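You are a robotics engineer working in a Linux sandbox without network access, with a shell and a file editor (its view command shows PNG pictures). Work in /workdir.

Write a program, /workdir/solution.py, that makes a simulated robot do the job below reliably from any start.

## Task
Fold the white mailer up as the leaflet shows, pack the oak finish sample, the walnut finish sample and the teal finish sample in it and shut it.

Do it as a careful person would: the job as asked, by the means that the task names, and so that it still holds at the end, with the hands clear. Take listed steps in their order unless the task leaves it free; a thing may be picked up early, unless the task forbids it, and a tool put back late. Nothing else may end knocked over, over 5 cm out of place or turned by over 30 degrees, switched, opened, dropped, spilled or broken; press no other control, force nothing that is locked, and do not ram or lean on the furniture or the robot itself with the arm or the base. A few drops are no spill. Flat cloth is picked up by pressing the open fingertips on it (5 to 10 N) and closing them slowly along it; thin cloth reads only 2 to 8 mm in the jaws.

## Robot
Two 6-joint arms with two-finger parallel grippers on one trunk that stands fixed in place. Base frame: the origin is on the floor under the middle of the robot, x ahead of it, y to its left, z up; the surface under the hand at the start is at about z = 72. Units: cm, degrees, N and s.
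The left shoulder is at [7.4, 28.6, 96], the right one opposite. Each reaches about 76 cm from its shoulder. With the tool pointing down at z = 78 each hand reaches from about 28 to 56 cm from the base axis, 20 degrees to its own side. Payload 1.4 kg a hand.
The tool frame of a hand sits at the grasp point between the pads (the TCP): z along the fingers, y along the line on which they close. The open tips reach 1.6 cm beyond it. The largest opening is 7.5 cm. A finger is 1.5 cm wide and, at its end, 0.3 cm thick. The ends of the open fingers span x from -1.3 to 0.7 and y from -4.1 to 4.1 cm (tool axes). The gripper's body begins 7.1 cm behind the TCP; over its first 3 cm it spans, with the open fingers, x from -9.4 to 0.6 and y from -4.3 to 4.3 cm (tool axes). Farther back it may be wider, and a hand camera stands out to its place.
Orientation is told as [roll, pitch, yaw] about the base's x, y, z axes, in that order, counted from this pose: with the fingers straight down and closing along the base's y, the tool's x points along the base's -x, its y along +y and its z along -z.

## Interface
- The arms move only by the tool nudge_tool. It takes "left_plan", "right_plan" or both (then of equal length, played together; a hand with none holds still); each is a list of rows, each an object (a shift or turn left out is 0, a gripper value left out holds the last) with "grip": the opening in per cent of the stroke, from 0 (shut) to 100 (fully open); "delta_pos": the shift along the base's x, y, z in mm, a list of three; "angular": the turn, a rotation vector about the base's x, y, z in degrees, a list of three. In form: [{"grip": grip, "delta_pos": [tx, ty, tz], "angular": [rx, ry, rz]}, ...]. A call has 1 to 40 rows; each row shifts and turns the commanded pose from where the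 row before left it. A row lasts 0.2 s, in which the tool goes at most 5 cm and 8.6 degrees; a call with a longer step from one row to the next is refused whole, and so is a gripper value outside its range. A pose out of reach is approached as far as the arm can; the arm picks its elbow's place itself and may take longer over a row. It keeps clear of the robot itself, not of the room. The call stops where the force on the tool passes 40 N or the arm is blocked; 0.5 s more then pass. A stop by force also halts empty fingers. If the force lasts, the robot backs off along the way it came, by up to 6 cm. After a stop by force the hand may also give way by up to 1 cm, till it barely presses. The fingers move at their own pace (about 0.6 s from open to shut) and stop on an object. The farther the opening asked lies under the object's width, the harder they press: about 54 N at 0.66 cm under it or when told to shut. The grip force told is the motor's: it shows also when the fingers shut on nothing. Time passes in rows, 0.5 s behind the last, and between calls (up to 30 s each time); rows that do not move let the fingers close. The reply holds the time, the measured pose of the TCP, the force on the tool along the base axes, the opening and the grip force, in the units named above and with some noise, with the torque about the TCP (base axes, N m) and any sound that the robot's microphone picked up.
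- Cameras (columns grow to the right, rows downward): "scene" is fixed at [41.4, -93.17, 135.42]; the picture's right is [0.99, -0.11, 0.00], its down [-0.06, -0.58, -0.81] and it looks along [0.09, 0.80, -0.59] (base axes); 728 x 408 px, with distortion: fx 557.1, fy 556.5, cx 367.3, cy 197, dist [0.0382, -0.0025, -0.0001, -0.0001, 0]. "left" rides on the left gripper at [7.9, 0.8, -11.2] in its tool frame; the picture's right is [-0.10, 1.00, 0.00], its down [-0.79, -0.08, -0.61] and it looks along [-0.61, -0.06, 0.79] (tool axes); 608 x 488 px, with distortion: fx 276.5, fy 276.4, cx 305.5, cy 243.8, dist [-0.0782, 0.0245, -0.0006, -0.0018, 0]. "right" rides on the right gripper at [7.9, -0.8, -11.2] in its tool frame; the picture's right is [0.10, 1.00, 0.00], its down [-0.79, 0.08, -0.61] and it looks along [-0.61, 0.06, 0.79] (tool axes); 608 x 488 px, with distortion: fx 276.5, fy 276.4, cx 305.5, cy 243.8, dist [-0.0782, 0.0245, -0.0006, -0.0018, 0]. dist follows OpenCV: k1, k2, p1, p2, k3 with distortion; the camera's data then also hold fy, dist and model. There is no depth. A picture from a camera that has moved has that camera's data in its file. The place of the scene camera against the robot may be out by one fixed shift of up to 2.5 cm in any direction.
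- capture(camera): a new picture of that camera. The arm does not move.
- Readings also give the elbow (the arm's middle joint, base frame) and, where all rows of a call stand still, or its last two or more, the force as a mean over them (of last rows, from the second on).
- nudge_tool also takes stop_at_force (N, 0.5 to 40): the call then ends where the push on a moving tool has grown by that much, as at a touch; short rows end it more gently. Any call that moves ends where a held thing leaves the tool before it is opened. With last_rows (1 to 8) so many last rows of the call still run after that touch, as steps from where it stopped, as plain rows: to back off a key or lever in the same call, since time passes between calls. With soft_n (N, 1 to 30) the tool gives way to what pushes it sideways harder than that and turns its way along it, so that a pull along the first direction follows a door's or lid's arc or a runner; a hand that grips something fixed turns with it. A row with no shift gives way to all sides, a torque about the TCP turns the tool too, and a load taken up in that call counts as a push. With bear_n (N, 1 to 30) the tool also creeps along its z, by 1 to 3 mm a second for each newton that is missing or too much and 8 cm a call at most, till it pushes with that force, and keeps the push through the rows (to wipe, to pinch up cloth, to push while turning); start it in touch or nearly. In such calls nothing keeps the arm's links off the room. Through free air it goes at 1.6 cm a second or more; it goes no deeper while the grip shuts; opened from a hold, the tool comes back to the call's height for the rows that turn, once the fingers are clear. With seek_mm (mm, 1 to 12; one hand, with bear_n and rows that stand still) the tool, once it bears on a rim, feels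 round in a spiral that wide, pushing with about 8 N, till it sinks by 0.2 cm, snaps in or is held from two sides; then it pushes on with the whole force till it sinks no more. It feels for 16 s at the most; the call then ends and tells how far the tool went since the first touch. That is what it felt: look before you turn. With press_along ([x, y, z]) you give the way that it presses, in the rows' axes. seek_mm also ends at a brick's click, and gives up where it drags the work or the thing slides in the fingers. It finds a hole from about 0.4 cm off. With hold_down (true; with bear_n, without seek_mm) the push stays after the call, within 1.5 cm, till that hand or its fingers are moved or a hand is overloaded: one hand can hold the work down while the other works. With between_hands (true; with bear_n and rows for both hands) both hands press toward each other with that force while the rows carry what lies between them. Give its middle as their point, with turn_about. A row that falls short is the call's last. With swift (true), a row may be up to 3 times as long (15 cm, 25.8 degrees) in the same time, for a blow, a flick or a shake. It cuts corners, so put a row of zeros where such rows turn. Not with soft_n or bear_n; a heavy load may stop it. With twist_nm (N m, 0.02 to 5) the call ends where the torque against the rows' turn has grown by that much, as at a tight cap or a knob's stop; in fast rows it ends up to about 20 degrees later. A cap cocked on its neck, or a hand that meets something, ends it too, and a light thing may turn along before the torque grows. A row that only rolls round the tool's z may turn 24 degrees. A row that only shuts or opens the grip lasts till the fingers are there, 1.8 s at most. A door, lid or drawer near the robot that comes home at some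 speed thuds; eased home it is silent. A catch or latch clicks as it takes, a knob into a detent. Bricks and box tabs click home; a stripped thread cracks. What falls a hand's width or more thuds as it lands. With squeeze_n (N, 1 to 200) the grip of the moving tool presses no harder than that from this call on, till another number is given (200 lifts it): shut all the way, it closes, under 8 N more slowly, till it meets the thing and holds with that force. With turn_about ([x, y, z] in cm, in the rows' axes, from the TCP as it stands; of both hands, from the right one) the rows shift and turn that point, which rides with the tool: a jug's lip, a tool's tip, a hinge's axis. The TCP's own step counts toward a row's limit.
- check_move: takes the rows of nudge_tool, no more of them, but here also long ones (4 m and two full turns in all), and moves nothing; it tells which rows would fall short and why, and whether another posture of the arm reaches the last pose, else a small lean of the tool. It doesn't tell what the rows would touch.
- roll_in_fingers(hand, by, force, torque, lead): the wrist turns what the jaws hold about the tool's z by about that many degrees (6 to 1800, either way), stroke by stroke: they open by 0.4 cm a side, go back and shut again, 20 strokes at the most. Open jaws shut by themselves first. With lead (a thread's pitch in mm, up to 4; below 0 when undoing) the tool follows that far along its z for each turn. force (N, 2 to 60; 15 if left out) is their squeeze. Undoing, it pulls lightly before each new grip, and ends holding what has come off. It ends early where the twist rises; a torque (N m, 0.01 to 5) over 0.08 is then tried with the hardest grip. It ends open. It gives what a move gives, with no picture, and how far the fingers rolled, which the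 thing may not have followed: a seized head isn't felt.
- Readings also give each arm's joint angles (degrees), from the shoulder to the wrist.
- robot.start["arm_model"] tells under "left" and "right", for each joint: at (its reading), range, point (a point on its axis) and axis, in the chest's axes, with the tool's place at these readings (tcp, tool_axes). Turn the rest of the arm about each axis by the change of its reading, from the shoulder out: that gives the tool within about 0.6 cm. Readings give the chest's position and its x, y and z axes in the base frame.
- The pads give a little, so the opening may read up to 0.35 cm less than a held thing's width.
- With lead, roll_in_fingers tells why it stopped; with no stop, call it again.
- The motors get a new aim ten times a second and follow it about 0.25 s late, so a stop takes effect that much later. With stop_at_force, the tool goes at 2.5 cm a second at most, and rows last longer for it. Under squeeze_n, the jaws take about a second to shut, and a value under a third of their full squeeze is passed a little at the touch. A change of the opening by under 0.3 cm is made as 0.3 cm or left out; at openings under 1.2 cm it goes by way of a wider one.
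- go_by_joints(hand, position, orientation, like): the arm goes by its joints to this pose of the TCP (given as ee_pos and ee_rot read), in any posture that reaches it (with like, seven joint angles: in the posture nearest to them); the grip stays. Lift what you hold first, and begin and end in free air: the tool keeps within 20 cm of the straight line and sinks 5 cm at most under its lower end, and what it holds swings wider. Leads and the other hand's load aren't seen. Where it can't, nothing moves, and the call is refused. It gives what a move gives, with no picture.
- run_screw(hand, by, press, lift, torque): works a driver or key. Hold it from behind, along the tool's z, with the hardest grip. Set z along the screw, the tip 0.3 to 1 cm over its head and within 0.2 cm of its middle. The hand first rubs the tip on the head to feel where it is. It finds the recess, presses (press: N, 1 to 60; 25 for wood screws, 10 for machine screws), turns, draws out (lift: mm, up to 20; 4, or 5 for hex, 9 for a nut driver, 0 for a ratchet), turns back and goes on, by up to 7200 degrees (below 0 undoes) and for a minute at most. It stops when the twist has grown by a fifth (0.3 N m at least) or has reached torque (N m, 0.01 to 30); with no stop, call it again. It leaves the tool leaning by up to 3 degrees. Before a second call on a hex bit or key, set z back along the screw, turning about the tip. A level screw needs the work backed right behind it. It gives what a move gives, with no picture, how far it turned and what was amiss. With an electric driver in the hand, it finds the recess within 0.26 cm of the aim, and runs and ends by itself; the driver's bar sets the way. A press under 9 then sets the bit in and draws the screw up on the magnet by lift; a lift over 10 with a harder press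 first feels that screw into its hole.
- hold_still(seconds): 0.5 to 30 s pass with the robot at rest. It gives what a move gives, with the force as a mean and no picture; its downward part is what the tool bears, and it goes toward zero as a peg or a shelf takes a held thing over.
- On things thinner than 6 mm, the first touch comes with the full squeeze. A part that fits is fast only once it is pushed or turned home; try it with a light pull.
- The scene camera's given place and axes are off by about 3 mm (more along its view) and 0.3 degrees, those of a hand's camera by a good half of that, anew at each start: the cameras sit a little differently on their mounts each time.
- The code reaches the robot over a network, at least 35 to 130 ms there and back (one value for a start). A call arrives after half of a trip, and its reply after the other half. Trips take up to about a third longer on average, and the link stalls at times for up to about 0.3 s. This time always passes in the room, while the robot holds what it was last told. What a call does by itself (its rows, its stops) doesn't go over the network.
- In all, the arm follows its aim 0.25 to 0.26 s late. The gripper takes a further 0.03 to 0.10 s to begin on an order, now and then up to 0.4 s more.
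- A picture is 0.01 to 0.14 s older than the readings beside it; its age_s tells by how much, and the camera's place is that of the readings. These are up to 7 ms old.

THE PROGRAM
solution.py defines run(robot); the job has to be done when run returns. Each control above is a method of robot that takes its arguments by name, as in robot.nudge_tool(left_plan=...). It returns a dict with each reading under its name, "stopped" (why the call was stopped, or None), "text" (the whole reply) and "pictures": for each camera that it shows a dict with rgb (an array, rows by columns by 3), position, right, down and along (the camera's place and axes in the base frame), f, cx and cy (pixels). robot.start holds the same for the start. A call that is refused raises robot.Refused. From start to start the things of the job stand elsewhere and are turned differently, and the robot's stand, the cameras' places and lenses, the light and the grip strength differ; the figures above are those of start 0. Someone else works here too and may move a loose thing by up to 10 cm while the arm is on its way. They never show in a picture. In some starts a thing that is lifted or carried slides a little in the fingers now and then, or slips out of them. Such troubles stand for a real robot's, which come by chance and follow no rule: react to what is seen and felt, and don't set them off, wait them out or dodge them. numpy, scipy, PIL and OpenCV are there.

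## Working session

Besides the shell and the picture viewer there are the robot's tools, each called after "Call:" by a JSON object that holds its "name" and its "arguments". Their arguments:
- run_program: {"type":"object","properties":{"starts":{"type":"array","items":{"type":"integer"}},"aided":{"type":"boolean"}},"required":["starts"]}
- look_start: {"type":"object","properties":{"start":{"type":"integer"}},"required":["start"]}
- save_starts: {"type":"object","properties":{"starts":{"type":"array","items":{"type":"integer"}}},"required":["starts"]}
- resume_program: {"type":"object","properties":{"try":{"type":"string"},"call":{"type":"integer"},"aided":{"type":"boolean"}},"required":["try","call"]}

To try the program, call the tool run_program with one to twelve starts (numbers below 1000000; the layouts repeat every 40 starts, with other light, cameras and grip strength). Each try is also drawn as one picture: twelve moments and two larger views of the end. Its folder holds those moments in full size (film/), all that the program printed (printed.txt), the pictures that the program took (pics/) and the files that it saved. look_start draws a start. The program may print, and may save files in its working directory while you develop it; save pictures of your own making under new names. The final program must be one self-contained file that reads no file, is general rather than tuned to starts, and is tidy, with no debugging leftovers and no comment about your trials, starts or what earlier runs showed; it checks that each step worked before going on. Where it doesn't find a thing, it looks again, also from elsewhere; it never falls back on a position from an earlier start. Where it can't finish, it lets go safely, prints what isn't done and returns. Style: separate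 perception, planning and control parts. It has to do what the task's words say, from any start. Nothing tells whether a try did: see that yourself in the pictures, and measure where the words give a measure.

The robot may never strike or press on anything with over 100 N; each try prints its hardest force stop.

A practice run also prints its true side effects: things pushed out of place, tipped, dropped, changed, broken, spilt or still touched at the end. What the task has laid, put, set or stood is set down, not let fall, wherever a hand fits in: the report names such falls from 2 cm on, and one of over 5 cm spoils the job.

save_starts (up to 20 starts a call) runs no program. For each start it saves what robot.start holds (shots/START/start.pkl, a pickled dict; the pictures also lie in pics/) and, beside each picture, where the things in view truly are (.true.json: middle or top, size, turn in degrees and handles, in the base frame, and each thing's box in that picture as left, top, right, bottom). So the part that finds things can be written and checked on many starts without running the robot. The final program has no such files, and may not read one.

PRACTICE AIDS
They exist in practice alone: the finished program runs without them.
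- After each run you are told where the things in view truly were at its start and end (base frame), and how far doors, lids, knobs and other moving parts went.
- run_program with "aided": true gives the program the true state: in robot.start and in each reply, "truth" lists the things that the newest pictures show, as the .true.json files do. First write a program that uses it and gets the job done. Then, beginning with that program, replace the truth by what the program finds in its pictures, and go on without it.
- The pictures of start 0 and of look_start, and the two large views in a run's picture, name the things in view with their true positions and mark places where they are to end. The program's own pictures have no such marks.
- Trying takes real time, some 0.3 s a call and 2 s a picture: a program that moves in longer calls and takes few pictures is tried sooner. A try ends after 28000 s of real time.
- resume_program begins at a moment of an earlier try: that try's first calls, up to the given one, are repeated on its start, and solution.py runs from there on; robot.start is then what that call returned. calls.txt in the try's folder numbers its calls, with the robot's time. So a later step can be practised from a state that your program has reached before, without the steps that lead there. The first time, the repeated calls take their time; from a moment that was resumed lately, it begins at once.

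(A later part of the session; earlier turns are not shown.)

```bash
cd /workdir && cat src/c_perception.py
```

```text
# ---------------------------------------------------------------- perception

class View:
    """A picture without lens distortion, with maps of what tells card from plywood."""

    def __init__(self, picture):
        self.focal = vec(picture["f"], picture.get("fy", picture["f"]))
        self.centre = vec(picture["cx"], picture["cy"])
        lens = np.array([[self.focal[0], 0, self.centre[0]], [0, self.focal[1], self.centre[1]], Z])
        self.rgb = cv2.undistort(np.asarray(picture["rgb"]), lens, np.array(picture.get("dist", np.zeros(5)), float))
        axes = np.c_[picture["right"], picture["down"], picture["along"]]
        self.read_pose = pose(Rotation.from_matrix(axes).as_matrix(), picture["position"])
        self.log = np.log(cv2.GaussianBlur(self.rgb.astype(np.float32), (0, 0), 0.6) + 8)
        self.blue = self.log[..., 2] - self.log[..., 0]
        self.light = np.ascontiguousarray(self.log[..., 1])
        bright = np.percentile(self.light, 90)
        dark = cv2.morphologyEx((self.light < bright - 1.3).astype(np.uint8), cv2.MORPH_OPEN, np.ones((7, 7)))
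        self.clear = 1 - cv2.dilate(dark, np.ones((7, 7))).astype(np.float32)
        self.wood = np.percentile(self.blue[self.light > bright - 0.55], 25)
        self.card = np.clip((self.blue - self.wood - 0.05) / 0.07, 0, 1)

    def hide(self, points):
        """Leaves out what a convex body, given in the camera's frame, covers."""
        ahead = points[points[:, 2] > 1]
        if len(ahead) > 2:
            hull = cv2.convexHull(np.round(self.pixels(ahead)).astype(np.int32))
            cv2.fillConvexPoly(self.clear, hull, 0)
            cv2.polylines(self.clear, [hull], True, 0, 9)

    def pixels(self, points):
        return points[..., :2] / np.maximum(points[..., 2:], 0.1) * self.focal + self.centre

    def rays(self, pixels):
        return np.c_[(pixels - self.centre) / self.focal, np.ones(len(pixels))]

    @staticmethod
    def read(image, pixels):
        return cv2.remap(image, pixels.astype(np.float32), None, cv2.INTER_LINEAR)

    def profiles(self, image, pixels, normals, radius):
        """Values of a map on a line through each pixel, averaged a little sideways."""
        line = pixels[:, None] + np.arange(-radius, radius + 1)[:, None] * normals[:, None]
        side = (normals[:, ::-1] * (1, -1))[:, None]
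        return sum(self.read(image, line + k * side) for k in (-1.5, 0, 1.5)) / 3

    def card_ends(self, rim, radius):
        """How surely the card ends at each step along the normals of a predicted rim."""
        blue, light, card, clear = (self.profiles(image, rim.pixels, rim.normals, radius + 4)
                                    for image in (self.blue, self.light, self.card, self.clear))

        def at(values, k):
            return values[:, 4 + k:values.shape[1] - 4 + k]

        warmer = sum(w * (at(blue, -k) - at(blue, k)) for k, w in ((1, 0.4), (2, 0.35), (3, 0.25)))
        darker = at(light, -1) - at(light, 1)
        step = np.where(rim.cut[:, None], darker, abs(darker)) * np.clip(warmer / 0.04, 0, 1)
        clear = at(clear, 0) > 0.99
        return np.maximum(warmer + 0.3 * step, 0), np.maximum(at(card, -2), at(card, -4)) * clear, clear[:, radius]


def find_samples(view, plane, span):
    """The samples whose tops lie in a plane (its pose in the camera's frame), within `span` of
    its origin. They are found by their white labels and told apart by their colours."""
    def disc(size):
        return cv2.getStructuringElement(cv2.MORPH_ELLIPSE, (size, size))

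    def colours(centre, axes, alongs, acrosses):
        spots = centre + np.array([(a, b) for a in alongs for b in acrosses]) @ axes
        return view.read(view.log, view.pixels(apply(plane, np.c_[spots, np.zeros(len(spots))]))[None])[0]

    scale = 8
    grid = np.arange(-span, span, 1 / scale)
    spots = np.stack(np.meshgrid(grid, grid, [0]), -1)[:, :, 0]
    white = view.read(view.log, view.pixels(apply(plane, spots))).min(2)
    white = cv2.morphologyEx(white, cv2.MORPH_CLOSE, disc(7))
    excess = cv2.morphologyEx(white, cv2.MORPH_TOPHAT, disc(23))
    _, patches, stats, _ = cv2.connectedComponentsWithStats((excess > 0.36).astype(np.uint8))
    found = {}
    for i in np.flatnonzero(abs(stats[:, 4] / scale ** 2 - 11) < 6):
        patch = patches == i
        points = spots[patch & (white > np.percentile(white[patch], 75) - 0.33)][:, :2]
        centre = points.mean(0)
        variances, axes = np.linalg.eigh(np.cov(points.T))
        axes = axes.T[::-1]
        if (abs(np.sqrt(12 * variances[::-1]) - LABEL) > (0.75, 0.5)).any():
            continue
        alongs = np.linspace(-3.2, 3.2, 9)
        own = np.median(colours(centre, axes, (-3.4, -3.1, 3.1, 3.4), (-0.5, 0, 0.5)), axis=0)
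        unlike = [abs(colours(centre, axes, alongs, k * vec(1.9, 2.4, 2.9, 3.3)) - own).mean() for k in (1, -1)]
        red, green, blue = own - np.percentile(colours(centre, axes, alongs / 1.5, (-0.5, 0, 0.5)), 85, axis=0)
        if min(unlike) < 0.15 and max(red, green) - min(red, blue) > 0.25:
            name = "teal" if green > red + 0.2 else "walnut" if green < -0.75 else "oak"
            centre = centre + axes[1] * LABEL_OFFSET * np.sign(unlike[1] - unlike[0])
            found[name] = np.r_[centre, np.degrees(np.arctan2(axes[0, 1], axes[0, 0]))]
    return found


Rim = namedtuple("Rim", "panels points pixels normals cut")


def cast(poses, rays):
    """Depth at which each camera ray meets the mailer, and whether that spot is white."""
    depth, white = np.full(len(rays), np.inf), np.zeros(len(rays), bool)
    for panel, T in zip(PANELS.values(), poses):
        normals = panel.normals @ T[:3, :3].T
        slope = rays @ normals.T + 1e-9
        reach = (panel.offsets + normals @ T[:3, 3]) / slope
        entry = np.where(slope < 0, reach, -np.inf)
        near = entry.max(1)
        hit = (near < np.where(slope > 0, reach, np.inf).min(1)) & (near > 0) & (near < depth)
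        depth[hit], white[hit] = near[hit], panel.white[entry[hit].argmax(1)]
    return depth, white


def placed(poses, panels, points):
    return np.einsum("nij,nj->ni", poses[panels, :3, :3], points) + poses[panels, :3, 3]


def predict_rim(view, poses):
    """Points at which white card should border on a cut edge or on what lies behind.
    `poses` are the panels' in the camera's frame; the normals point away from the white."""
    rim = np.vstack([panel.rim for panel in PANELS.values()])
    panels = np.concatenate([[i] * len(panel.rim) for i, panel in enumerate(PANELS.values())])
    points = placed(poses, panels, rim[:, :3])
    pixels = view.pixels(points)
    along = view.pixels(placed(poses, panels, rim[:, :3] + 0.7 * rim[:, 3:])) - pixels
    spacing = np.linalg.norm(along, axis=1)
    keep = (points[:, 2] > 4) & (spacing > 1.5) & (abs(pixels - view.centre) < view.centre - 8).all(1)
    panels, rim, points, pixels = panels[keep], rim[keep], points[keep], pixels[keep]
    normals = (along[keep] / spacing[keep, None])[:, ::-1] * (1, -1)
    offsets = vec(-2.5, -0.4, 0.4, 1.8)[:, None, None]
    hit, white = (a.reshape(4, -1) for a in cast(poses, view.rays((pixels + offsets * normals).reshape(-1, 2))))
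    flip = white[2]
    border = np.where(flip, white[3] & ~white[1] & ~white[0], white[0] & white[1] & ~white[3])
    keep = border & (np.minimum(hit[1], hit[2]) > points[:, 2] - 0.35)
    cut = np.isfinite(np.where(flip, hit[0], hit[3]))
    normals[flip] *= -1
    eye, spots = inverse(poses[0])[:3, 3], apply(inverse(poses[0]), points)
    behind = eye + (spots - eye) * (eye[2] / np.maximum(eye[2] - spots[:, 2], 1e-3))[:, None]
    foot = (spots[:, 2] < 0.4) & (poses[panels, :3, 2] @ poses[0, :3, 2] < 0.5)
    keep &= cut | ((np.linalg.norm(behind, axis=1) < 45) & ~foot)
    return Rim(panels[keep], rim[keep, :3], pixels[keep], normals[keep], cut[keep])


def rim_support(view, rim, tolerance):
    """For each rim point: 1 if the picture shows it, -1 if not, 0 if it is hidden."""
    if not len(rim.pixels):
        return np.zeros(0)
    drop, card, clear = view.card_ends(rim, tolerance)
    return np.where((drop * card).max(1) > 0.055, 1, -1) * clear


class Tracker:
    """Keeps the mailer's place and crease angles and both arms' errors, as a Kalman
    filter fed by fits of the mailer's model to the hand cameras' pictures."""

    SCATTER = vec(0.08, 0.08, 0.08, 0.15, 0.15, 0.15, 0.05, 0.3, 0.3)   # of camera and base, per picture
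    SLOT = {LEFT: np.arange(3, 21), RIGHT: np.arange(21, 39)}

    def __init__(self, start):
        chest = np.array(start["chest position"], float)
        self.arms = {s: Arm(start["arm_model"][name], chest) for s, name in NAME.items()}
        self.mounts = {s: inverse(self.arms[s].tool) @ View(start["pictures"][name]).read_pose
                       for s, name in NAME.items()}
        self.state = np.r_[40, 12, 0, Arm.ERROR, Arm.ERROR]
        self.covariance = np.diag(np.r_[0, 0, 0, Arm.SPREAD, Arm.SPREAD] ** 2)
        self.angles = {name: 0.0 for name in PANELS if name != "base"}
        self.spreads = {}

    @property
    def place(self):
        return self.state[:3].copy()

    def error(self, s):
        return self.state[self.SLOT[s]]

    def expect(self, place, shift, turn):
        """The mailer should now be at `place`, give or take so much."""
        self.state[:3] = place
        self.covariance[:3, :3] += np.diag(vec(shift, shift, turn) ** 2)

    def joints_of(self, s, view, near):
        """Joint angles at a picture, with the sag under the arm's weight."""
        joints = self.arms[s].solve(view.read_pose @ inverse(self.mounts[s]), near)
        return joints + self.arms[s].sag(joints)

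    def camera(self, s, joints, error):
        return self.arms[s].true_tool(joints, error) @ self.mounts[s] @ small_move(error[12:])

    def search(self, view, camera, angles, shift, turn):
        """Likely places of the mailer within `shift` and `turn` of where it is thought to be."""
        poses = np.array(list(panel_poses(angles).values()))
        eye = inverse(on_table(self.place)) @ camera
        aloft = pose(rot(X, 180), (8, 0, 45))
        if max(angles.values()) > 15:
            aloft = eye.copy()
            ahead = unit(vec(2, 0, 4) - eye[:3, 3])
            across = unit(np.cross(ahead, eye[:3, 1] + 0.01))
            aloft[:3, :3] = np.c_[-across, np.cross(across, ahead), ahead]
        seen = inverse(aloft) @ poses
        rim = predict_rim(view, seen)
        depth = placed(seen, rim.panels, rim.points)[:, 2:]
        step = rim.normals * view.focal / depth
        outer = view.rays(rim.pixels + step)
        free = np.flatnonzero(np.isinf(cast(seen, outer)[0]))[::2]
        probes = np.vstack([apply(aloft, (rays * depth)[free]) for rays in (view.rays(rim.pixels - step), outer)])
        card = cv2.GaussianBlur((2 * view.card - 1) * view.clear, (0, 0), 3)
        grid = np.arange(-shift, shift + 0.1, max(1, shift / 16))
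        shifts = np.stack(np.meshgrid(grid, grid, [0]), -1).reshape(-1, 3)
        found, back = [], inverse(camera)
        for heading in self.place[2] + np.arange(-turn, turn + 0.1, max(4, turn / 30)):
            points = apply(back @ on_table((*self.place[:2], heading)), probes)
            values = view.read(card, view.pixels(points + (shifts @ back[:3, :3].T)[:, None]))
            inside, outside = np.split(values, 2, axis=1)
            scores = np.minimum(inside, -outside).sum(1) + 0.25 * (inside - outside).sum(1)
            found.append((scores.max(), np.r_[self.place[:2] + shifts[scores.argmax(), :2], heading]))
        return [place for _, place in sorted(found, key=lambda entry: -entry[0])]

    def scan(self, view, base, angles, name, choices):
        """The angle of one crease that the picture bears out best."""
        scores = [rim_support(view, predict_rim(view, base @ np.array(list(
            panel_poses({**angles, name: choice}).values()))), 3).sum() for choice in choices]
        return float(choices[np.argmax(np.convolve(np.pad(scores, 1, "edge"), (1, 3, 1), "valid"))])

    def fit(self, s, view, joints, place, angles, loose):
        """Fits the model to a picture, beginning at `place` and `angles`; `loose` gives the
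        spread of the creases that may be off. Returns None if too little is in view."""
        own, count = np.r_[0:3, self.SLOT[s]], len(self.state)
        prior = np.r_[self.state, np.zeros(9), [angles[name] for name in loose]]
        covariance = np.diag(np.r_[np.zeros(count), self.SCATTER, list(loose.values())] ** 2)
        covariance[:count, :count] = self.covariance
        information = np.linalg.inv(covariance)
        active = np.r_[own, count:len(prior)]

        def base_at(v):
            camera = self.camera(s, joints, v[self.SLOT[s]]) @ small_move(v[count:count + 6])
            return inverse(camera) @ on_table(v) @ small_move(np.r_[0, 0, v[count + 6:count + 9], 0])

        def folds_at(v):
            return np.array(list(panel_poses({**angles, **dict(zip(loose, v[count + 9:]))}).values()))

        value, spread = np.r_[place, prior[3:]], covariance
        for shrink in (1, 0.6, 0.35, 0.2, 0.1, 0.05):
            base, folds = base_at(value), folds_at(value)
            rim = predict_rim(view, base @ folds)
            if len(rim.pixels) < 12:
                return None
            J = np.zeros((len(rim.pixels), len(prior)))
            for i in active:
                nudged = value + 0.01 * (np.arange(len(prior)) == i)
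                poses = base_at(nudged) @ folds if i < count + 9 else base @ folds_at(nudged)
                J[:, i] = ((view.pixels(placed(poses, rim.panels, rim.points)) - rim.pixels) * rim.normals).sum(1) * 100
            doubt = np.clip(np.sqrt(((J @ covariance) * J).sum(1)), 0, 22) * shrink
            radius = int(2 * doubt.max() + 5)
            drop, card, clear = view.card_ends(rim, radius)
            strength = np.minimum(drop, 0.2) * card * (drop >= np.roll(drop, 1, 1)) * (drop > np.roll(drop, -1, 1))
            strength[:, [0, -1]] = 0
            noise = np.hypot(0.7, 0.06 * view.focal[0] / placed(base @ folds, rim.panels, rim.points)[:, 2])
            step, rows = np.zeros(len(prior)), np.arange(len(J))
            for narrow in (1, 0.8, 0.6, 0.45):
                width = np.hypot(1.5 * noise, 1.5 * narrow * doubt)
                off = np.arange(-radius, radius + 1) - (J @ step)[:, None]
                pick = np.clip((strength * np.exp(-0.5 * (off / width[:, None]) ** 2)).argmax(1), 1, 2 * radius - 1)
                before, peak, after = (drop[rows, pick + k] for k in (-1, 0, 1))
                miss = pick - radius + np.clip(0.5 * (before - after) / np.minimum(before - 2 * peak + after, -1e-6), -1, 1)
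                weight = (strength[rows, pick] > 0.05) * clear / (1 + ((miss - J @ step) / width) ** 2) ** 2
                weight /= (2 * noise) ** 2 + (0.7 * narrow * doubt) ** 2
                spread = np.linalg.inv(information + J.T @ (J * weight[:, None]))
                step = spread @ (J.T @ (weight * miss) + information @ (prior - value))
            value = value + step
        rim = predict_rim(view, base_at(value) @ folds_at(value))
        support = rim_support(view, rim, 1)
        return Fit(value[:count], spread[:count, :count], {**angles, **dict(zip(loose, value[count + 9:]))},
                   dict(zip(loose, np.sqrt(np.diag(spread))[count + 9:])), rim, support, base_at(value))

    def accept(self, fit):
        self.state, self.covariance, self.angles, self.spreads = fit[:4]


class Fit(namedtuple("Fit", "state covariance angles spreads rim support base")):
    def share(self, *names):
        """How much of the predicted rim (of these panels) the picture shows."""
        chosen = [i for i, name in enumerate(PANELS) if name in names or not names]
        support = self.support[np.isin(self.rim.panels, chosen)]
        return (support > 0).sum() / (abs(support).sum() + 2)

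    @property
    def score(self):
        return self.support.sum()
```

```bash
cd /workdir && cat build.py lg.sh sm.sh; ls
```

```text
"""build.py [final] [cheat] [last=N] [resume=RUN_START:STEP] [x=file]"""
import sys,glob,pickle,base64,zlib
A=dict((a.split('=')+[1])[:2] for a in sys.argv[1:])
s=''.join(open(f).read() for f in sorted(glob.glob('/workdir/src/[a-z]_*.py')))
if 'final' not in A:
    s+=open('/workdir/dev.py').read()
    if 'cheat' in A: s+='CHEAT = True\n'
    if 'last' in A: s+=f"LAST = {A['last']}\n"
    if 'rec' in A: s+=f"MAXREC = {A['rec']}\n"
    if 'x' in A: s+=open('/workdir/'+A['x']+'.py').read()
    if 'resume' in A:
        r,k=A['resume'].split(':');r=r.split('_');d=glob.glob(f'/workdir/runs/{int(r[0]):03d}_start'+(r[1] if len(r)>1 else '*'))[0]
        ck=[c for c in pickle.load(open(d+'/ck.pkl','rb')) if (c['calls']==int(k[1:]) if k[0]=='c' else c['step']==int(k))][0]
        if 'step' in A: ck['step']=int(A['step'])
        s+="RESUME = pickle.loads(zlib.decompress(base64.b64decode(%r)))\nMODEL = RESUME['model']\n"%base64.b64encode(zlib.compress(pickle.dumps(ck)))
        s+='''def _init(self, start):
    self.arms = {s: Arm(MODEL['arm_model'][name], np.array(MODEL['chest position'], float)) for s, name in NAME.items()}
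    self.__dict__.update(RESUME['tr'] | dict(arms=self.arms))
Tracker.__init__ = _init
_hinit = Hands.__init__
def _hands(self, robot, tracker):
    robot.start = dict(robot.start, **RESUME['reply']); _hinit(self, robot, tracker)
Hands.__init__ = _hands
'''
        print('resume',d.split('/')[-1],'call',ck['calls'])
open('/workdir/solution.py','w').write(s);compile(s,'s','exec')
#!/bin/bash
# lg.sh RUN_START [from step] [to step]
d=$(ls -d /workdir/runs/$(printf %03d ${1%%_*})_start${1##*_} ); awk -v a=${2:-0} -v b=${3:-99} '/^== /{s=$2} s>=a&&s<=b' $d/log.txt | cut -c1-${W:-230}
#!/bin/bash
# sm.sh RUN : steps, looks and troubles of each start
for d in /workdir/runs/$(printf %03d $1)_start${2:-*}; do echo "#### ${d##*/}"; grep -E '^(== .*RECOVER|!!|END|Traceback|LOOK.*FAILED)|stopped|short by' $d/log.txt | cut -c1-${W:-200}; done
blank.py
build.py
dev.py
e1.py
e10.py
e11.py
e12.py
e13.py
e14.py
e15.py
e2.py
e3.py
e4.py
e5.py
e6.py
e6b.py
e7.py
e8.py
e9.py
fake.py
lg.sh
lg2.sh
lg3.sh
lib0.py
lib1.py
mk.sh
model.py
off.py
pb.py
pc.py
pics
res.py
resume.py
runs
shots
sm.sh
solution.py
src
src_bak_g
start0
tmp
x1.py
z.png
```

```bash
cd /workdir && cat dev.py && ./sm.sh 87
```

```text
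# ================= development harness (not part of the final program)
import base64, inspect, pickle, time, traceback, zlib
np.set_printoptions(precision=1, suppress=True, linewidth=200)
_final_run = run


class Spy:
    def __init__(s, robot):
        s._r = robot; s.start = robot.start; s.Refused = robot.Refused; s.calls = 0; s.now = {}; s.T = {}; s.t = robot.start.get('t', 0)
        s.note(robot.start); s.shown = {}; s.heard = ''
    def note(s, r):
        s.t = r.get('t', s.t); s.now = {t['name']: t for t in r.get('truth', [])}; s.T.update(s.now)
    def __getattr__(s, k):
        def f(**kw):
            r = getattr(s._r, k)(**kw); s.calls += 1; s.note(r); s.last = r; s.heard += r.get('text', '') + '\n'; return r
        return f
    def angles(s):
        o = {}
        for n, t in s.now.items():
            if 'now' in t: o[n.replace('white mailer ', '').replace('lid wing', 'wing').replace('tuck flap', 'tuck')] = t['now']
        return o
    def changes(s):
        o = []
        for n, a in sorted(s.angles().items()):
            if abs(a - s.shown.get(n, 0)) >= 1.5: s.shown[n] = a; o.append('%s=%.0f' % (short(n), a))
        return ' '.join(o)
    def place(s):
        m = s.now.get('white mailer')
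        if not m: return None
        a = m['yaw']; v = [wrap(np.degrees(np.arctan2(t['axis'][1], t['axis'][0])) - a, 90) for t in s.now.values() if 'axis' in t and abs(t['axis'][2]) < .03]
        v = [x for x in v if abs(x) < .7]
        return np.r_[m['centre'][:2], wrap(a + 90 + (np.mean(v) if v else 0))]


def short(n): return n if ' ' not in n else ''.join(w[0] for w in n.split())
def log(*a): print(' '.join(' '.join(str(x) for x in a).split()).replace('[ ', '[').replace(' ]', ']'), file=open('log.txt', 'a'))
def caller():
    for f in inspect.stack(0)[2:]:
        if isinstance(f.frame.f_locals.get('self'), Job) or f.function.startswith('x_'): return '%s:%d' % (f.function[:12], f.lineno)
def planar(T): return np.r_[T[:2, 3], np.degrees(np.arctan2(T[1, 0], T[0, 0]))]


def run(robot):
    spy = Spy(robot); job = Job(spy); H, E = job.hands, job.eyes; D = dict(G=None, pics=[], ck=[]); first = 0; t0 = time.process_time()
    def true_place():
        p = spy.place()
        return None if p is None or D['G'] is None else planar(D['G'] @ on_table(p))
    def box_error(always=False):
        p = true_place()
        if p is None: return ''
        e = planar(inverse(H.frame) @ on_table(p)); t = spy.now['white mailer']['tilt']; d = e - D.get('e', 0 * e)
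        if not always and np.hypot(d[0], d[1]) < .25 and abs(d[2]) < 1: return ' tilt%d' % t if t > 1 else ''
        D['e'] = e
        return 'B%s' % e + (' tilt%d' % t if t > 1 else '')
    move = H.move
    def logged_move(paths, *a, **kw):
        spy.heard = ''
        try: move(paths, *a, **kw)
        finally:
            o = []
            for s in paths:
                e = H.frame[:3, :3].T @ (H.tip(s, WORLD) - apply(H.target[s].pose, TIP))
                o.append('%s%s%s%s%s' % (NAME[s][0].upper(), H.tip(s), 'l%.0f' % np.degrees(np.arccos(-H.tool(s)[2, 2])) if LEAN else '', 'e%s' % e if np.linalg.norm(e) > .55 else '', ' o%.1f' % H.opening(s) if H.opening(s) > .05 else ''))
            x = {l for l in spy.heard.split('\n') if any(k in l for k in ('heard', 'short by', 'stopped', 'left the')) and not l.startswith(('stops so', 'stopped: None'))}
            D['ck'].append(pickle.loads(pickle.dumps(dict(state(), step=None))))
            log('%.0f#%d' % (spy.t, spy.calls), caller(), *o, spy.changes(), box_error(), *[l[:150] for l in x])
    H.move = logged_move
    picture = E.picture
    def logged_picture(s):
        tr = job.tracker; o = picture(s); p = spy.last['pictures'].get(NAME[s])
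        if p: D['pics'].append(dict(s=s, pic=dict(p, rgb=None), png=cv2.imencode('.png', np.asarray(p['rgb']))[1], joints=o[1], state=tr.state.copy(), cov=tr.covariance.copy(), angles=dict(tr.angles), truth=dict(spy.now), true_place=true_place(),
                               true_angles=dict(spy.shown, **spy.angles()), tools={h: (H.tool(h, WORLD), H.opening(h)) for h in NAME}, where=caller(), t=spy.t))
        return o
    E.picture = logged_picture
    look = E.look
    def logged_look(s, loose=None, *a, **kw):
        if FAKE: return True
        fit = look(s, loose, *a, **kw); tr = job.tracker; A = spy.angles(); D['pics'][-1].update(loose=loose, args=(a, kw))
        log('  LOOK', len(D['pics']) - 1, NAME[s], 'share %.2f score %d' % (fit.share(), fit.score) if fit else 'FAILED', tr.place, box_error(True),
            *['%s %.0f/%s' % (short(n), tr.angles[n], '%.0f' % A[n] if n in A else '?') for n in dict.fromkeys([*(loose or ()), *[n for n in A if abs(A[n] - tr.angles[n]) > 8]])])
        if CHEAT and true_place() is not None:
            tr.angles.update(A); e = true_place() - tr.place
            if np.hypot(e[0], e[1]) > .6 or abs(wrap(e[2])) > 2.5: log('  CHEAT'); tr.state[:3] += np.r_[e[:2], wrap(e[2])]
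            return fit or True
        return fit
    E.look = logged_look
    samples = E.samples
    def logged_samples(s, plane, span):
        o = samples(s, plane, span); D['pics'][-1].update(plane=plane, span=span); log('  SAMPLES', len(D['pics']) - 1, *['%s%s' % (k[0], v) for k, v in o.items()]); return o
    if not FAKE: E.samples = logged_samples
    def state(): return dict(tr={k: v for k, v in job.tracker.__dict__.items() if k not in ('arms', 'expect')}, hands={k: v for k, v in H.__dict__.items() if k in ('command', 'grip', 'clicks')}, target={s: tuple(t) for s, t in H.target.items()},
                             job={k: v for k, v in job.__dict__.items() if k not in ('tracker', 'hands', 'eyes', 'stages', 'recover')}, G=D['G'], calls=spy.calls, shown=spy.shown, reply={k: v for k, v in H.reply.items() if k not in ('pictures', 'truth', 'arm_model')}, model=MODEL or {k: robot.start[k] for k in ('arm_model', 'chest position')})
    if RESUME:
        st = RESUME; job.tracker.__dict__.update(st['tr'] | dict(arms=job.tracker.arms)); H.__dict__.update(st['hands']); H.target = {s: Target(*t) for s, t in st['target'].items()}
        job.__dict__.update(st['job']); D['G'] = st['G']; spy.calls = st['calls']; spy.shown = st['shown']; first = st['step'] or 0; H.reply = st['reply']
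    stages = job.stages(); count = [0]; index = iter(range(99))
    def wrapped(i, text, step):
        def f():
            if i == 1 and D['G'] is None and spy.place() is not None: D['G'] = H.frame @ inverse(on_table(spy.place()))
            if not any(c['step'] == i for c in D['ck']): D['ck'].append(pickle.loads(pickle.dumps(dict(state(), step=i))))
            log('==', i, text, 'call', spy.calls); D['i'] = i
            if i >= LAST: raise KeyboardInterrupt
            try: step()
            except Trouble as e: log('!! TROUBLE', e); raise
        return f
    def skipped(i, f):
        def g():
            if i >= first or count[0]: count[0] = count[0] or 1; f()
        return g
    def dress(step): i = next(index); return skipped(i, wrapped(i, getattr(step, 'func', step).__name__ + str(getattr(step, 'args', '')), step))
    job.stages = lambda: [st._replace(steps=[dress(x) for x in st.steps]) for st in stages]
    recover = job.recover
    def logged_recover():
        log('== %d RECOVER call %d' % (D['i'], spy.calls)); count[0] += 1
        if count[0] > MAXREC + 1: raise KeyboardInterrupt
        try: recover()
        except Trouble as e: log('!! TROUBLE', e); raise
    job.recover = logged_recover
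    real = Job; globals()['Job'] = type('J', (), dict(__new__=lambda c, r: job)); globals()['caller'].__globals__['Job0'] = real
    try:
        if FAKE: robot.attach(job, globals())
        if EXPERIMENT: EXPERIMENT(job, spy)
        else: _final_run(robot)
    except KeyboardInterrupt: pass
    except Trouble as e: log('!! TROUBLE', e)
    except Exception: log(traceback.format_exc()); print(traceback.format_exc()[-500:])
    finally:
        log('END t %.0f cpu %.0f' % (spy.t, time.process_time() - t0), *['%s=%.0f' % (short(n), a) for n, a in spy.shown.items()])
        pickle.dump(D['pics'], open('pics.pkl', 'wb')); pickle.dump(D['ck'], open('ck.pkl', 'wb'))


def caller():
    f = inspect.currentframe().f_back.f_back
    while f:
        if type(f.f_locals.get('self')).__name__ == 'Job' and f.f_code.co_name not in ('see', '<lambda>') or f.f_code.co_name.startswith('x_'): return '%s:%d' % (f.f_code.co_name[:9], f.f_lineno)
        f = f.f_back


LEAN = True; FAKE = False; CHEAT = False; RESUME = None; MODEL = None; LAST = 99; MAXREC = 2; EXPERIMENT = None
#### 087_start0
!! TROUBLE the front wall stands at 53 degrees
== 3 RECOVER call 73
!! TROUBLE the right wall does not click home
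== 8 RECOVER call 155
END t 292 cpu 18 bw=89 fw=87 lfe=-1 rfe=90 lbe=-29 rbe=90 low=1 lwt=1 riw=96 row=90 rwt=75
#### 087_start11
!! TROUBLE the right back ear does not stay folded
== 6 RECOVER call 187
LOOK 33 right FAILED [41.1 21.5 -0.2] B[-2.3 -0.7 1.4] tilt26 fw 69/76 bw 96/? lid 1/? row -1/1 rwt -0/0 riw -0/-0 rfe 86/88 rbe -18/73 lbe -24/-5
LOOK 34 right FAILED [39.5 20. 0.] B[0. -0.1 0.6] tilt15 bw 96/28 fw 89/79 lid 1/? lbe -24/-1 rbe -18/73
!! TROUBLE the mailer was not found
== 5 RECOVER call 204
END t 376 cpu 38 bw=27 fw=79 lfe=-1 rfe=88 lbe=-1 rbe=74
#### 087_start13
268#141 roll_side:1314 R[3. -9.3 2.8]l47 o1.5 bw=87 riw=99 B[0.3 0.6 0.6] stopped in row 8 (right hand): the held thing left the tool; the commanded pose is now the measured one
!! TROUBLE the walnut sample is not seen in the mailer
== 17 RECOVER call 252
!! TROUBLE the walnut sample was not found
== 17 RECOVER call 279
END t 487 cpu 31 bw=88 fw=89 lbe=89 rbe=90 rfe=89 low=90 lwt=81 riw=97 row=90 rwt=81 lfe=90 liw=98 lw=92 lid=-2
#### 087_start17
!! TROUBLE the lid stands at 83 degrees
== 22 RECOVER call 344
!! TROUBLE the fingers have missed the left wall
== 19 RECOVER call 355
END t 673 cpu 39 bw=90 fw=88 lbe=90 rbe=90 rfe=90 low=90 lwt=81 riw=95 row=90 rwt=83 lfe=89 liw=98 lw=93 lid=32 rw=94 tuck=58
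#### 087_start28
!! TROUBLE the blank's edge does not come up
== 2 RECOVER call 111
!! TROUBLE the blank's edge does not come up
== 2 RECOVER call 162
END t 258 cpu 20 bw=16 fw=1 lid=1
#### 087_start33
!! TROUBLE the blank's edge does not come up
== 2 RECOVER call 85
!! TROUBLE the blank's edge does not come up
== 2 RECOVER call 136
END t 234 cpu 21 bw=12 fw=1 lid=1
#### 087_start5
!! TROUBLE the right wall does not click home
== 8 RECOVER call 136
!! TROUBLE the left wall does not click home
== 12 RECOVER call 197
END t 380 cpu 20 bw=86 fw=83 lbe=90 rbe=90 rfe=89 low=90 lwt=70 riw=108 row=90 rwt=72 lfe=90 liw=110
#### 087_start7
!! TROUBLE the right wall does not click home
== 8 RECOVER call 146
!! TROUBLE the right wall does not click home
== 8 RECOVER call 193
END t 373 cpu 24 bw=92 fw=88 lfe=-2 rfe=88 lbe=-24 rbe=90 low=1 lwt=1 riw=74 row=2 rwt=68
```

```bash
cd /workdir && ls runs/087_start17 runs/087_start17/film; W=170 ./lg.sh 87_17 19 99 | head -150
```

```text
runs/087_start17:
calls.txt
ck.pkl
film
film.png
log.txt
pics
pics.pkl
printed.txt
solution.py

runs/087_start17/film:
00_0s.png
01_26s.png
02_51s.png
03_87s.png
04_110s.png
05_159s.png
06_204s.png
07_255s.png
08_315s.png
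09_441s.png
10_551s.png
11_674s.png
== 19 hold_for_shutting call 294
524#295 hold_side:1187 L[-1.9 9.3 5.2]l54 o3.5
526#296 hold_side:1189 L[-1.9 9.3 5.1]l54 o0.9 lwt=81
528#297 hold_side:1190 L[-1.8 9.1 5.3]l54 o0.9
530#298 hold_side:1193 R[-7.1 -12.2 19.2]l11 o7.5
LOOK 44 right share 0.93 score 74 [41.6 8.9 0.9] B[0.2 0.1 0.4] lid -2/-1
== 20 fold_wing(-1,) call 299
534#300 swing_win:1394 R[7.7 -12.8 12.5]l65 o0.4
535#301 swing_win:1395 R[3.6 -13.2 11.7]l65e[-0.4 -0. -0.7] rw=20 B[-0.2 -0.1 -1.9]
536#302 swing_win:1395 R[2.3 -12.3 12.2]l65 rw=41
537#303 swing_win:1395 R[1.2 -11.1 12.1]l65 rw=65
538#304 swing_win:1395 R[0.3 -9.2 12.4]l65 rw=91
539#305 swing_win:1395 R[0.7 -7.3 12.3]l65 rw=114
540#306 swing_win:1395 R[2. -6.1 12.4]l65 rw=132
541#307 swing_win:1395 R[3.3 -5.3 12.5]l65 lid=-4 rw=145
542#308 swing_win:1395 R[4.4 -5. 12.6]l66 rw=159
553#310 swing_win:1397 R[-0.9 -15.8 14.1]l65 rw=94 B[-0. -0.1 -0.7]
556#311 fold_wing:1382 R[-7. -12.1 18.8]l11 o7.5 lid=-2
LOOK 45 right share 0.95 score 100 [41.4 8.7 -0.4] B[0.1 0.1 0.5] lid -3/-2 rw 94/94
== 21 fold_tuck call 312
561#313 swing_tuc:1429 R[5.4 -3.5 21.4]l56 o4.0
565#314 swing_tuc:1430 R[5.6 -3.5 21.1]l56 o0.2 lid=2
570#315 swing_tuc:1431 R[1.7 -3.5 18.5]l83 o0.2 lid=4 tuck=76
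574#316 swing_tuc:1432 R[1.7 -3.4 17.2]l82 o2.5 tuck=78
575#317 swing_tuc:1437 R[1.6 -3.4 16.2]l82 o2.5 tuck=97
576#318 swing_tuc:1437 R[1.8 -3.6 15.3]l81 o2.5 tuck=113
579#319 swing_tuc:1443 R[-2.1 -7.4 18.7]l81 o2.4 bw=90 tuck=58
583#320 fold_tuck:1408 R[-7.3 -12.1 18.9]l11 o7.5 lid=1
LOOK 46 right share 0.97 score 119 [41.5 8.8 0.1] B[0.1 0.1 0.6] lid 1/1 tuck 59/?
== 22 shut_lid call 321
589#322 shut_lid:1540 R[-8. -7.9 9.]l56
591#323 let_go:1210 L[-2. 9.5 5.1]l54 o0.9
592#324 let_go:1211 L[-2. 9.5 5.1]l54 o3.0 liw=98
594#325 let_go:1212 L[-5.9 9.3 9.5]l54 o3.0
598#326 shut_lid:1543 L[7. -0.4 19.4]l52 R[-6.3 -1.4 3.8]l56 lid=-1 B[0.5 -0.3 -1.7]
599#327 shut_lid:1545 L[7.8 -0.5 17.8]l53e[0.4 -0. 0.7] tuck=64 tilt2
602#328 shut_lid:1546 L[-0.2 -0.8 14.8]l54e[0.3 -0.4 1.] lid=41 tuck=57
605#329 shut_lid:1548 R[-7.1 -1.3 15.1]l56 L[-0.6 -0.8 14.3]l54e[0.1 -0.4 0.8] lid=44
608#330 shut_lid:1551 R[-3.6 -1.2 10.7]l56 lid=48 tuck=103 B[1.4 -0.3 -1.1]
609#331 shut_lid:1555 L[-2. -0.3 12.6]l50e[-1.3 0.1 -0.9] R[-3.3 -1.2 10.5]l57e[0.5 0.3 0.5] tuck=87 B[3.4 -0.3 0.6]
610#332 shut_lid:1555 L[-2.2 -0.2 12.5]l50e[-1.5 0.2 -1.] R[-3.1 -1.7 10.2]l56e[0.7 -0.2 0.2] lid=40 B[3.8 -0.3 1.2]
611#333 shut_lid:1555 L[-2.2 -0.3 12.5]l50e[-1.5 0.1 -1.] R[-3.5 -1.5 10.]l55
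612#334 shut_lid:1555 L[-2.8 -0.2 11.7]l50e[-1.4 -0.1 -0.9] R[-3.6 -1.5 9.4]l56 lid=45 tuck=83
613#335 shut_lid:1555 L[-3.2 0. 10.9]l51e[-1.4 -0. -0.8] R[-4.1 -1.5 8.6]l56 lid=48
614#336 shut_lid:1555 L[-3.6 0.1 10.2]l51e[-1.3 0. -0.7] R[-4.6 -1.5 7.8]l56 lid=50
617#337 shut_lid:1556 R[-11.1 -5.3 10.5]l55
618#338 shut_lid:1557 L[-3.9 0.1 6.8]l52e[-0.6 0.1 -0.2] lid=60 B[4.5 -0.5 -0.6]
620#339 shut_lid:1559 L[-4.5 0.8 5.2]l48e[-1.3 0.7 -1.8] tuck=80
622#340 shut_lid:1559 L[-6.2 2.3 2.3]l41e[-3. 2.3 -4.7] lid=32 tuck=58
640#342 shut_lid:1561 L[-3.4 3. 15.7]l52 tuck=57
645#343 shut_lid:1562 R[-7.2 -12. 18.9]l10 o7.5 L[-7.1 12.1 18.8]l11 o7.5
LOOK 47 left share 0.65 score 31 [45.9 8.1 -1.1] B[0.2 0.2 0.1] lid 83/32 tuck 95/57
!! TROUBLE the lid stands at 83 degrees
== 22 RECOVER call 344
650#345 withdraw:932 L[-11.7 12.5 18.8]l11 o7.5
652#346 withdraw:933 L[-7. 11.9 18.9]l11 o7.5
653#347 withdraw:932 R[-11.4 -11.5 19.]l10 o7.5
655#348 withdraw:933 R[-7.3 -11.8 18.9]l10 o7.5
LOOK 48 left share 0.95 score 130 [46.1 8.2 -1.] B[0. 0.1 -0.1] lid 33/32 tuck 57/57 lw 94/93 rw 13/94
LOOK 49 right share 0.95 score 132 [46.2 8.1 -1.1] B[-0. 0.1 0.1] lid 33/32 tuck 56/57 lw 12/93 rw 97/94
== 19 hold_for_shutting call 350
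667#351 hold_side:1187 L[0. 9. 7.5]l59e[1.7 -0.4 2.3] o3.4 tuck=65 B[2.4 -2.6 -0.4]
670#352 hold_side:1189 L[-1.9 9.5 5.1]l54 tuck=58
672#353 hold_side:1190 L[-6.7 11.1 0.5]l42e[-5. 1.7 -4.7]
673#354 hold_side:1193 R[-7.1 -11.9 19.]l10 o7.5
LOOK 50 right share 0.85 score 97 [48.6 5.2 -2.] B[-0. 0.3 0.4] lid 31/31 lw 12/93
!! TROUBLE the fingers have missed the left wall
== 19 RECOVER call 355
END t 673 cpu 39 bw=90 fw=88 lbe=90 rbe=90 rfe=90 low=90 lwt=81 riw=95 row=90 rwt=83 lfe=89 liw=98 lw=93 lid=32 rw=94 tuck=58
```

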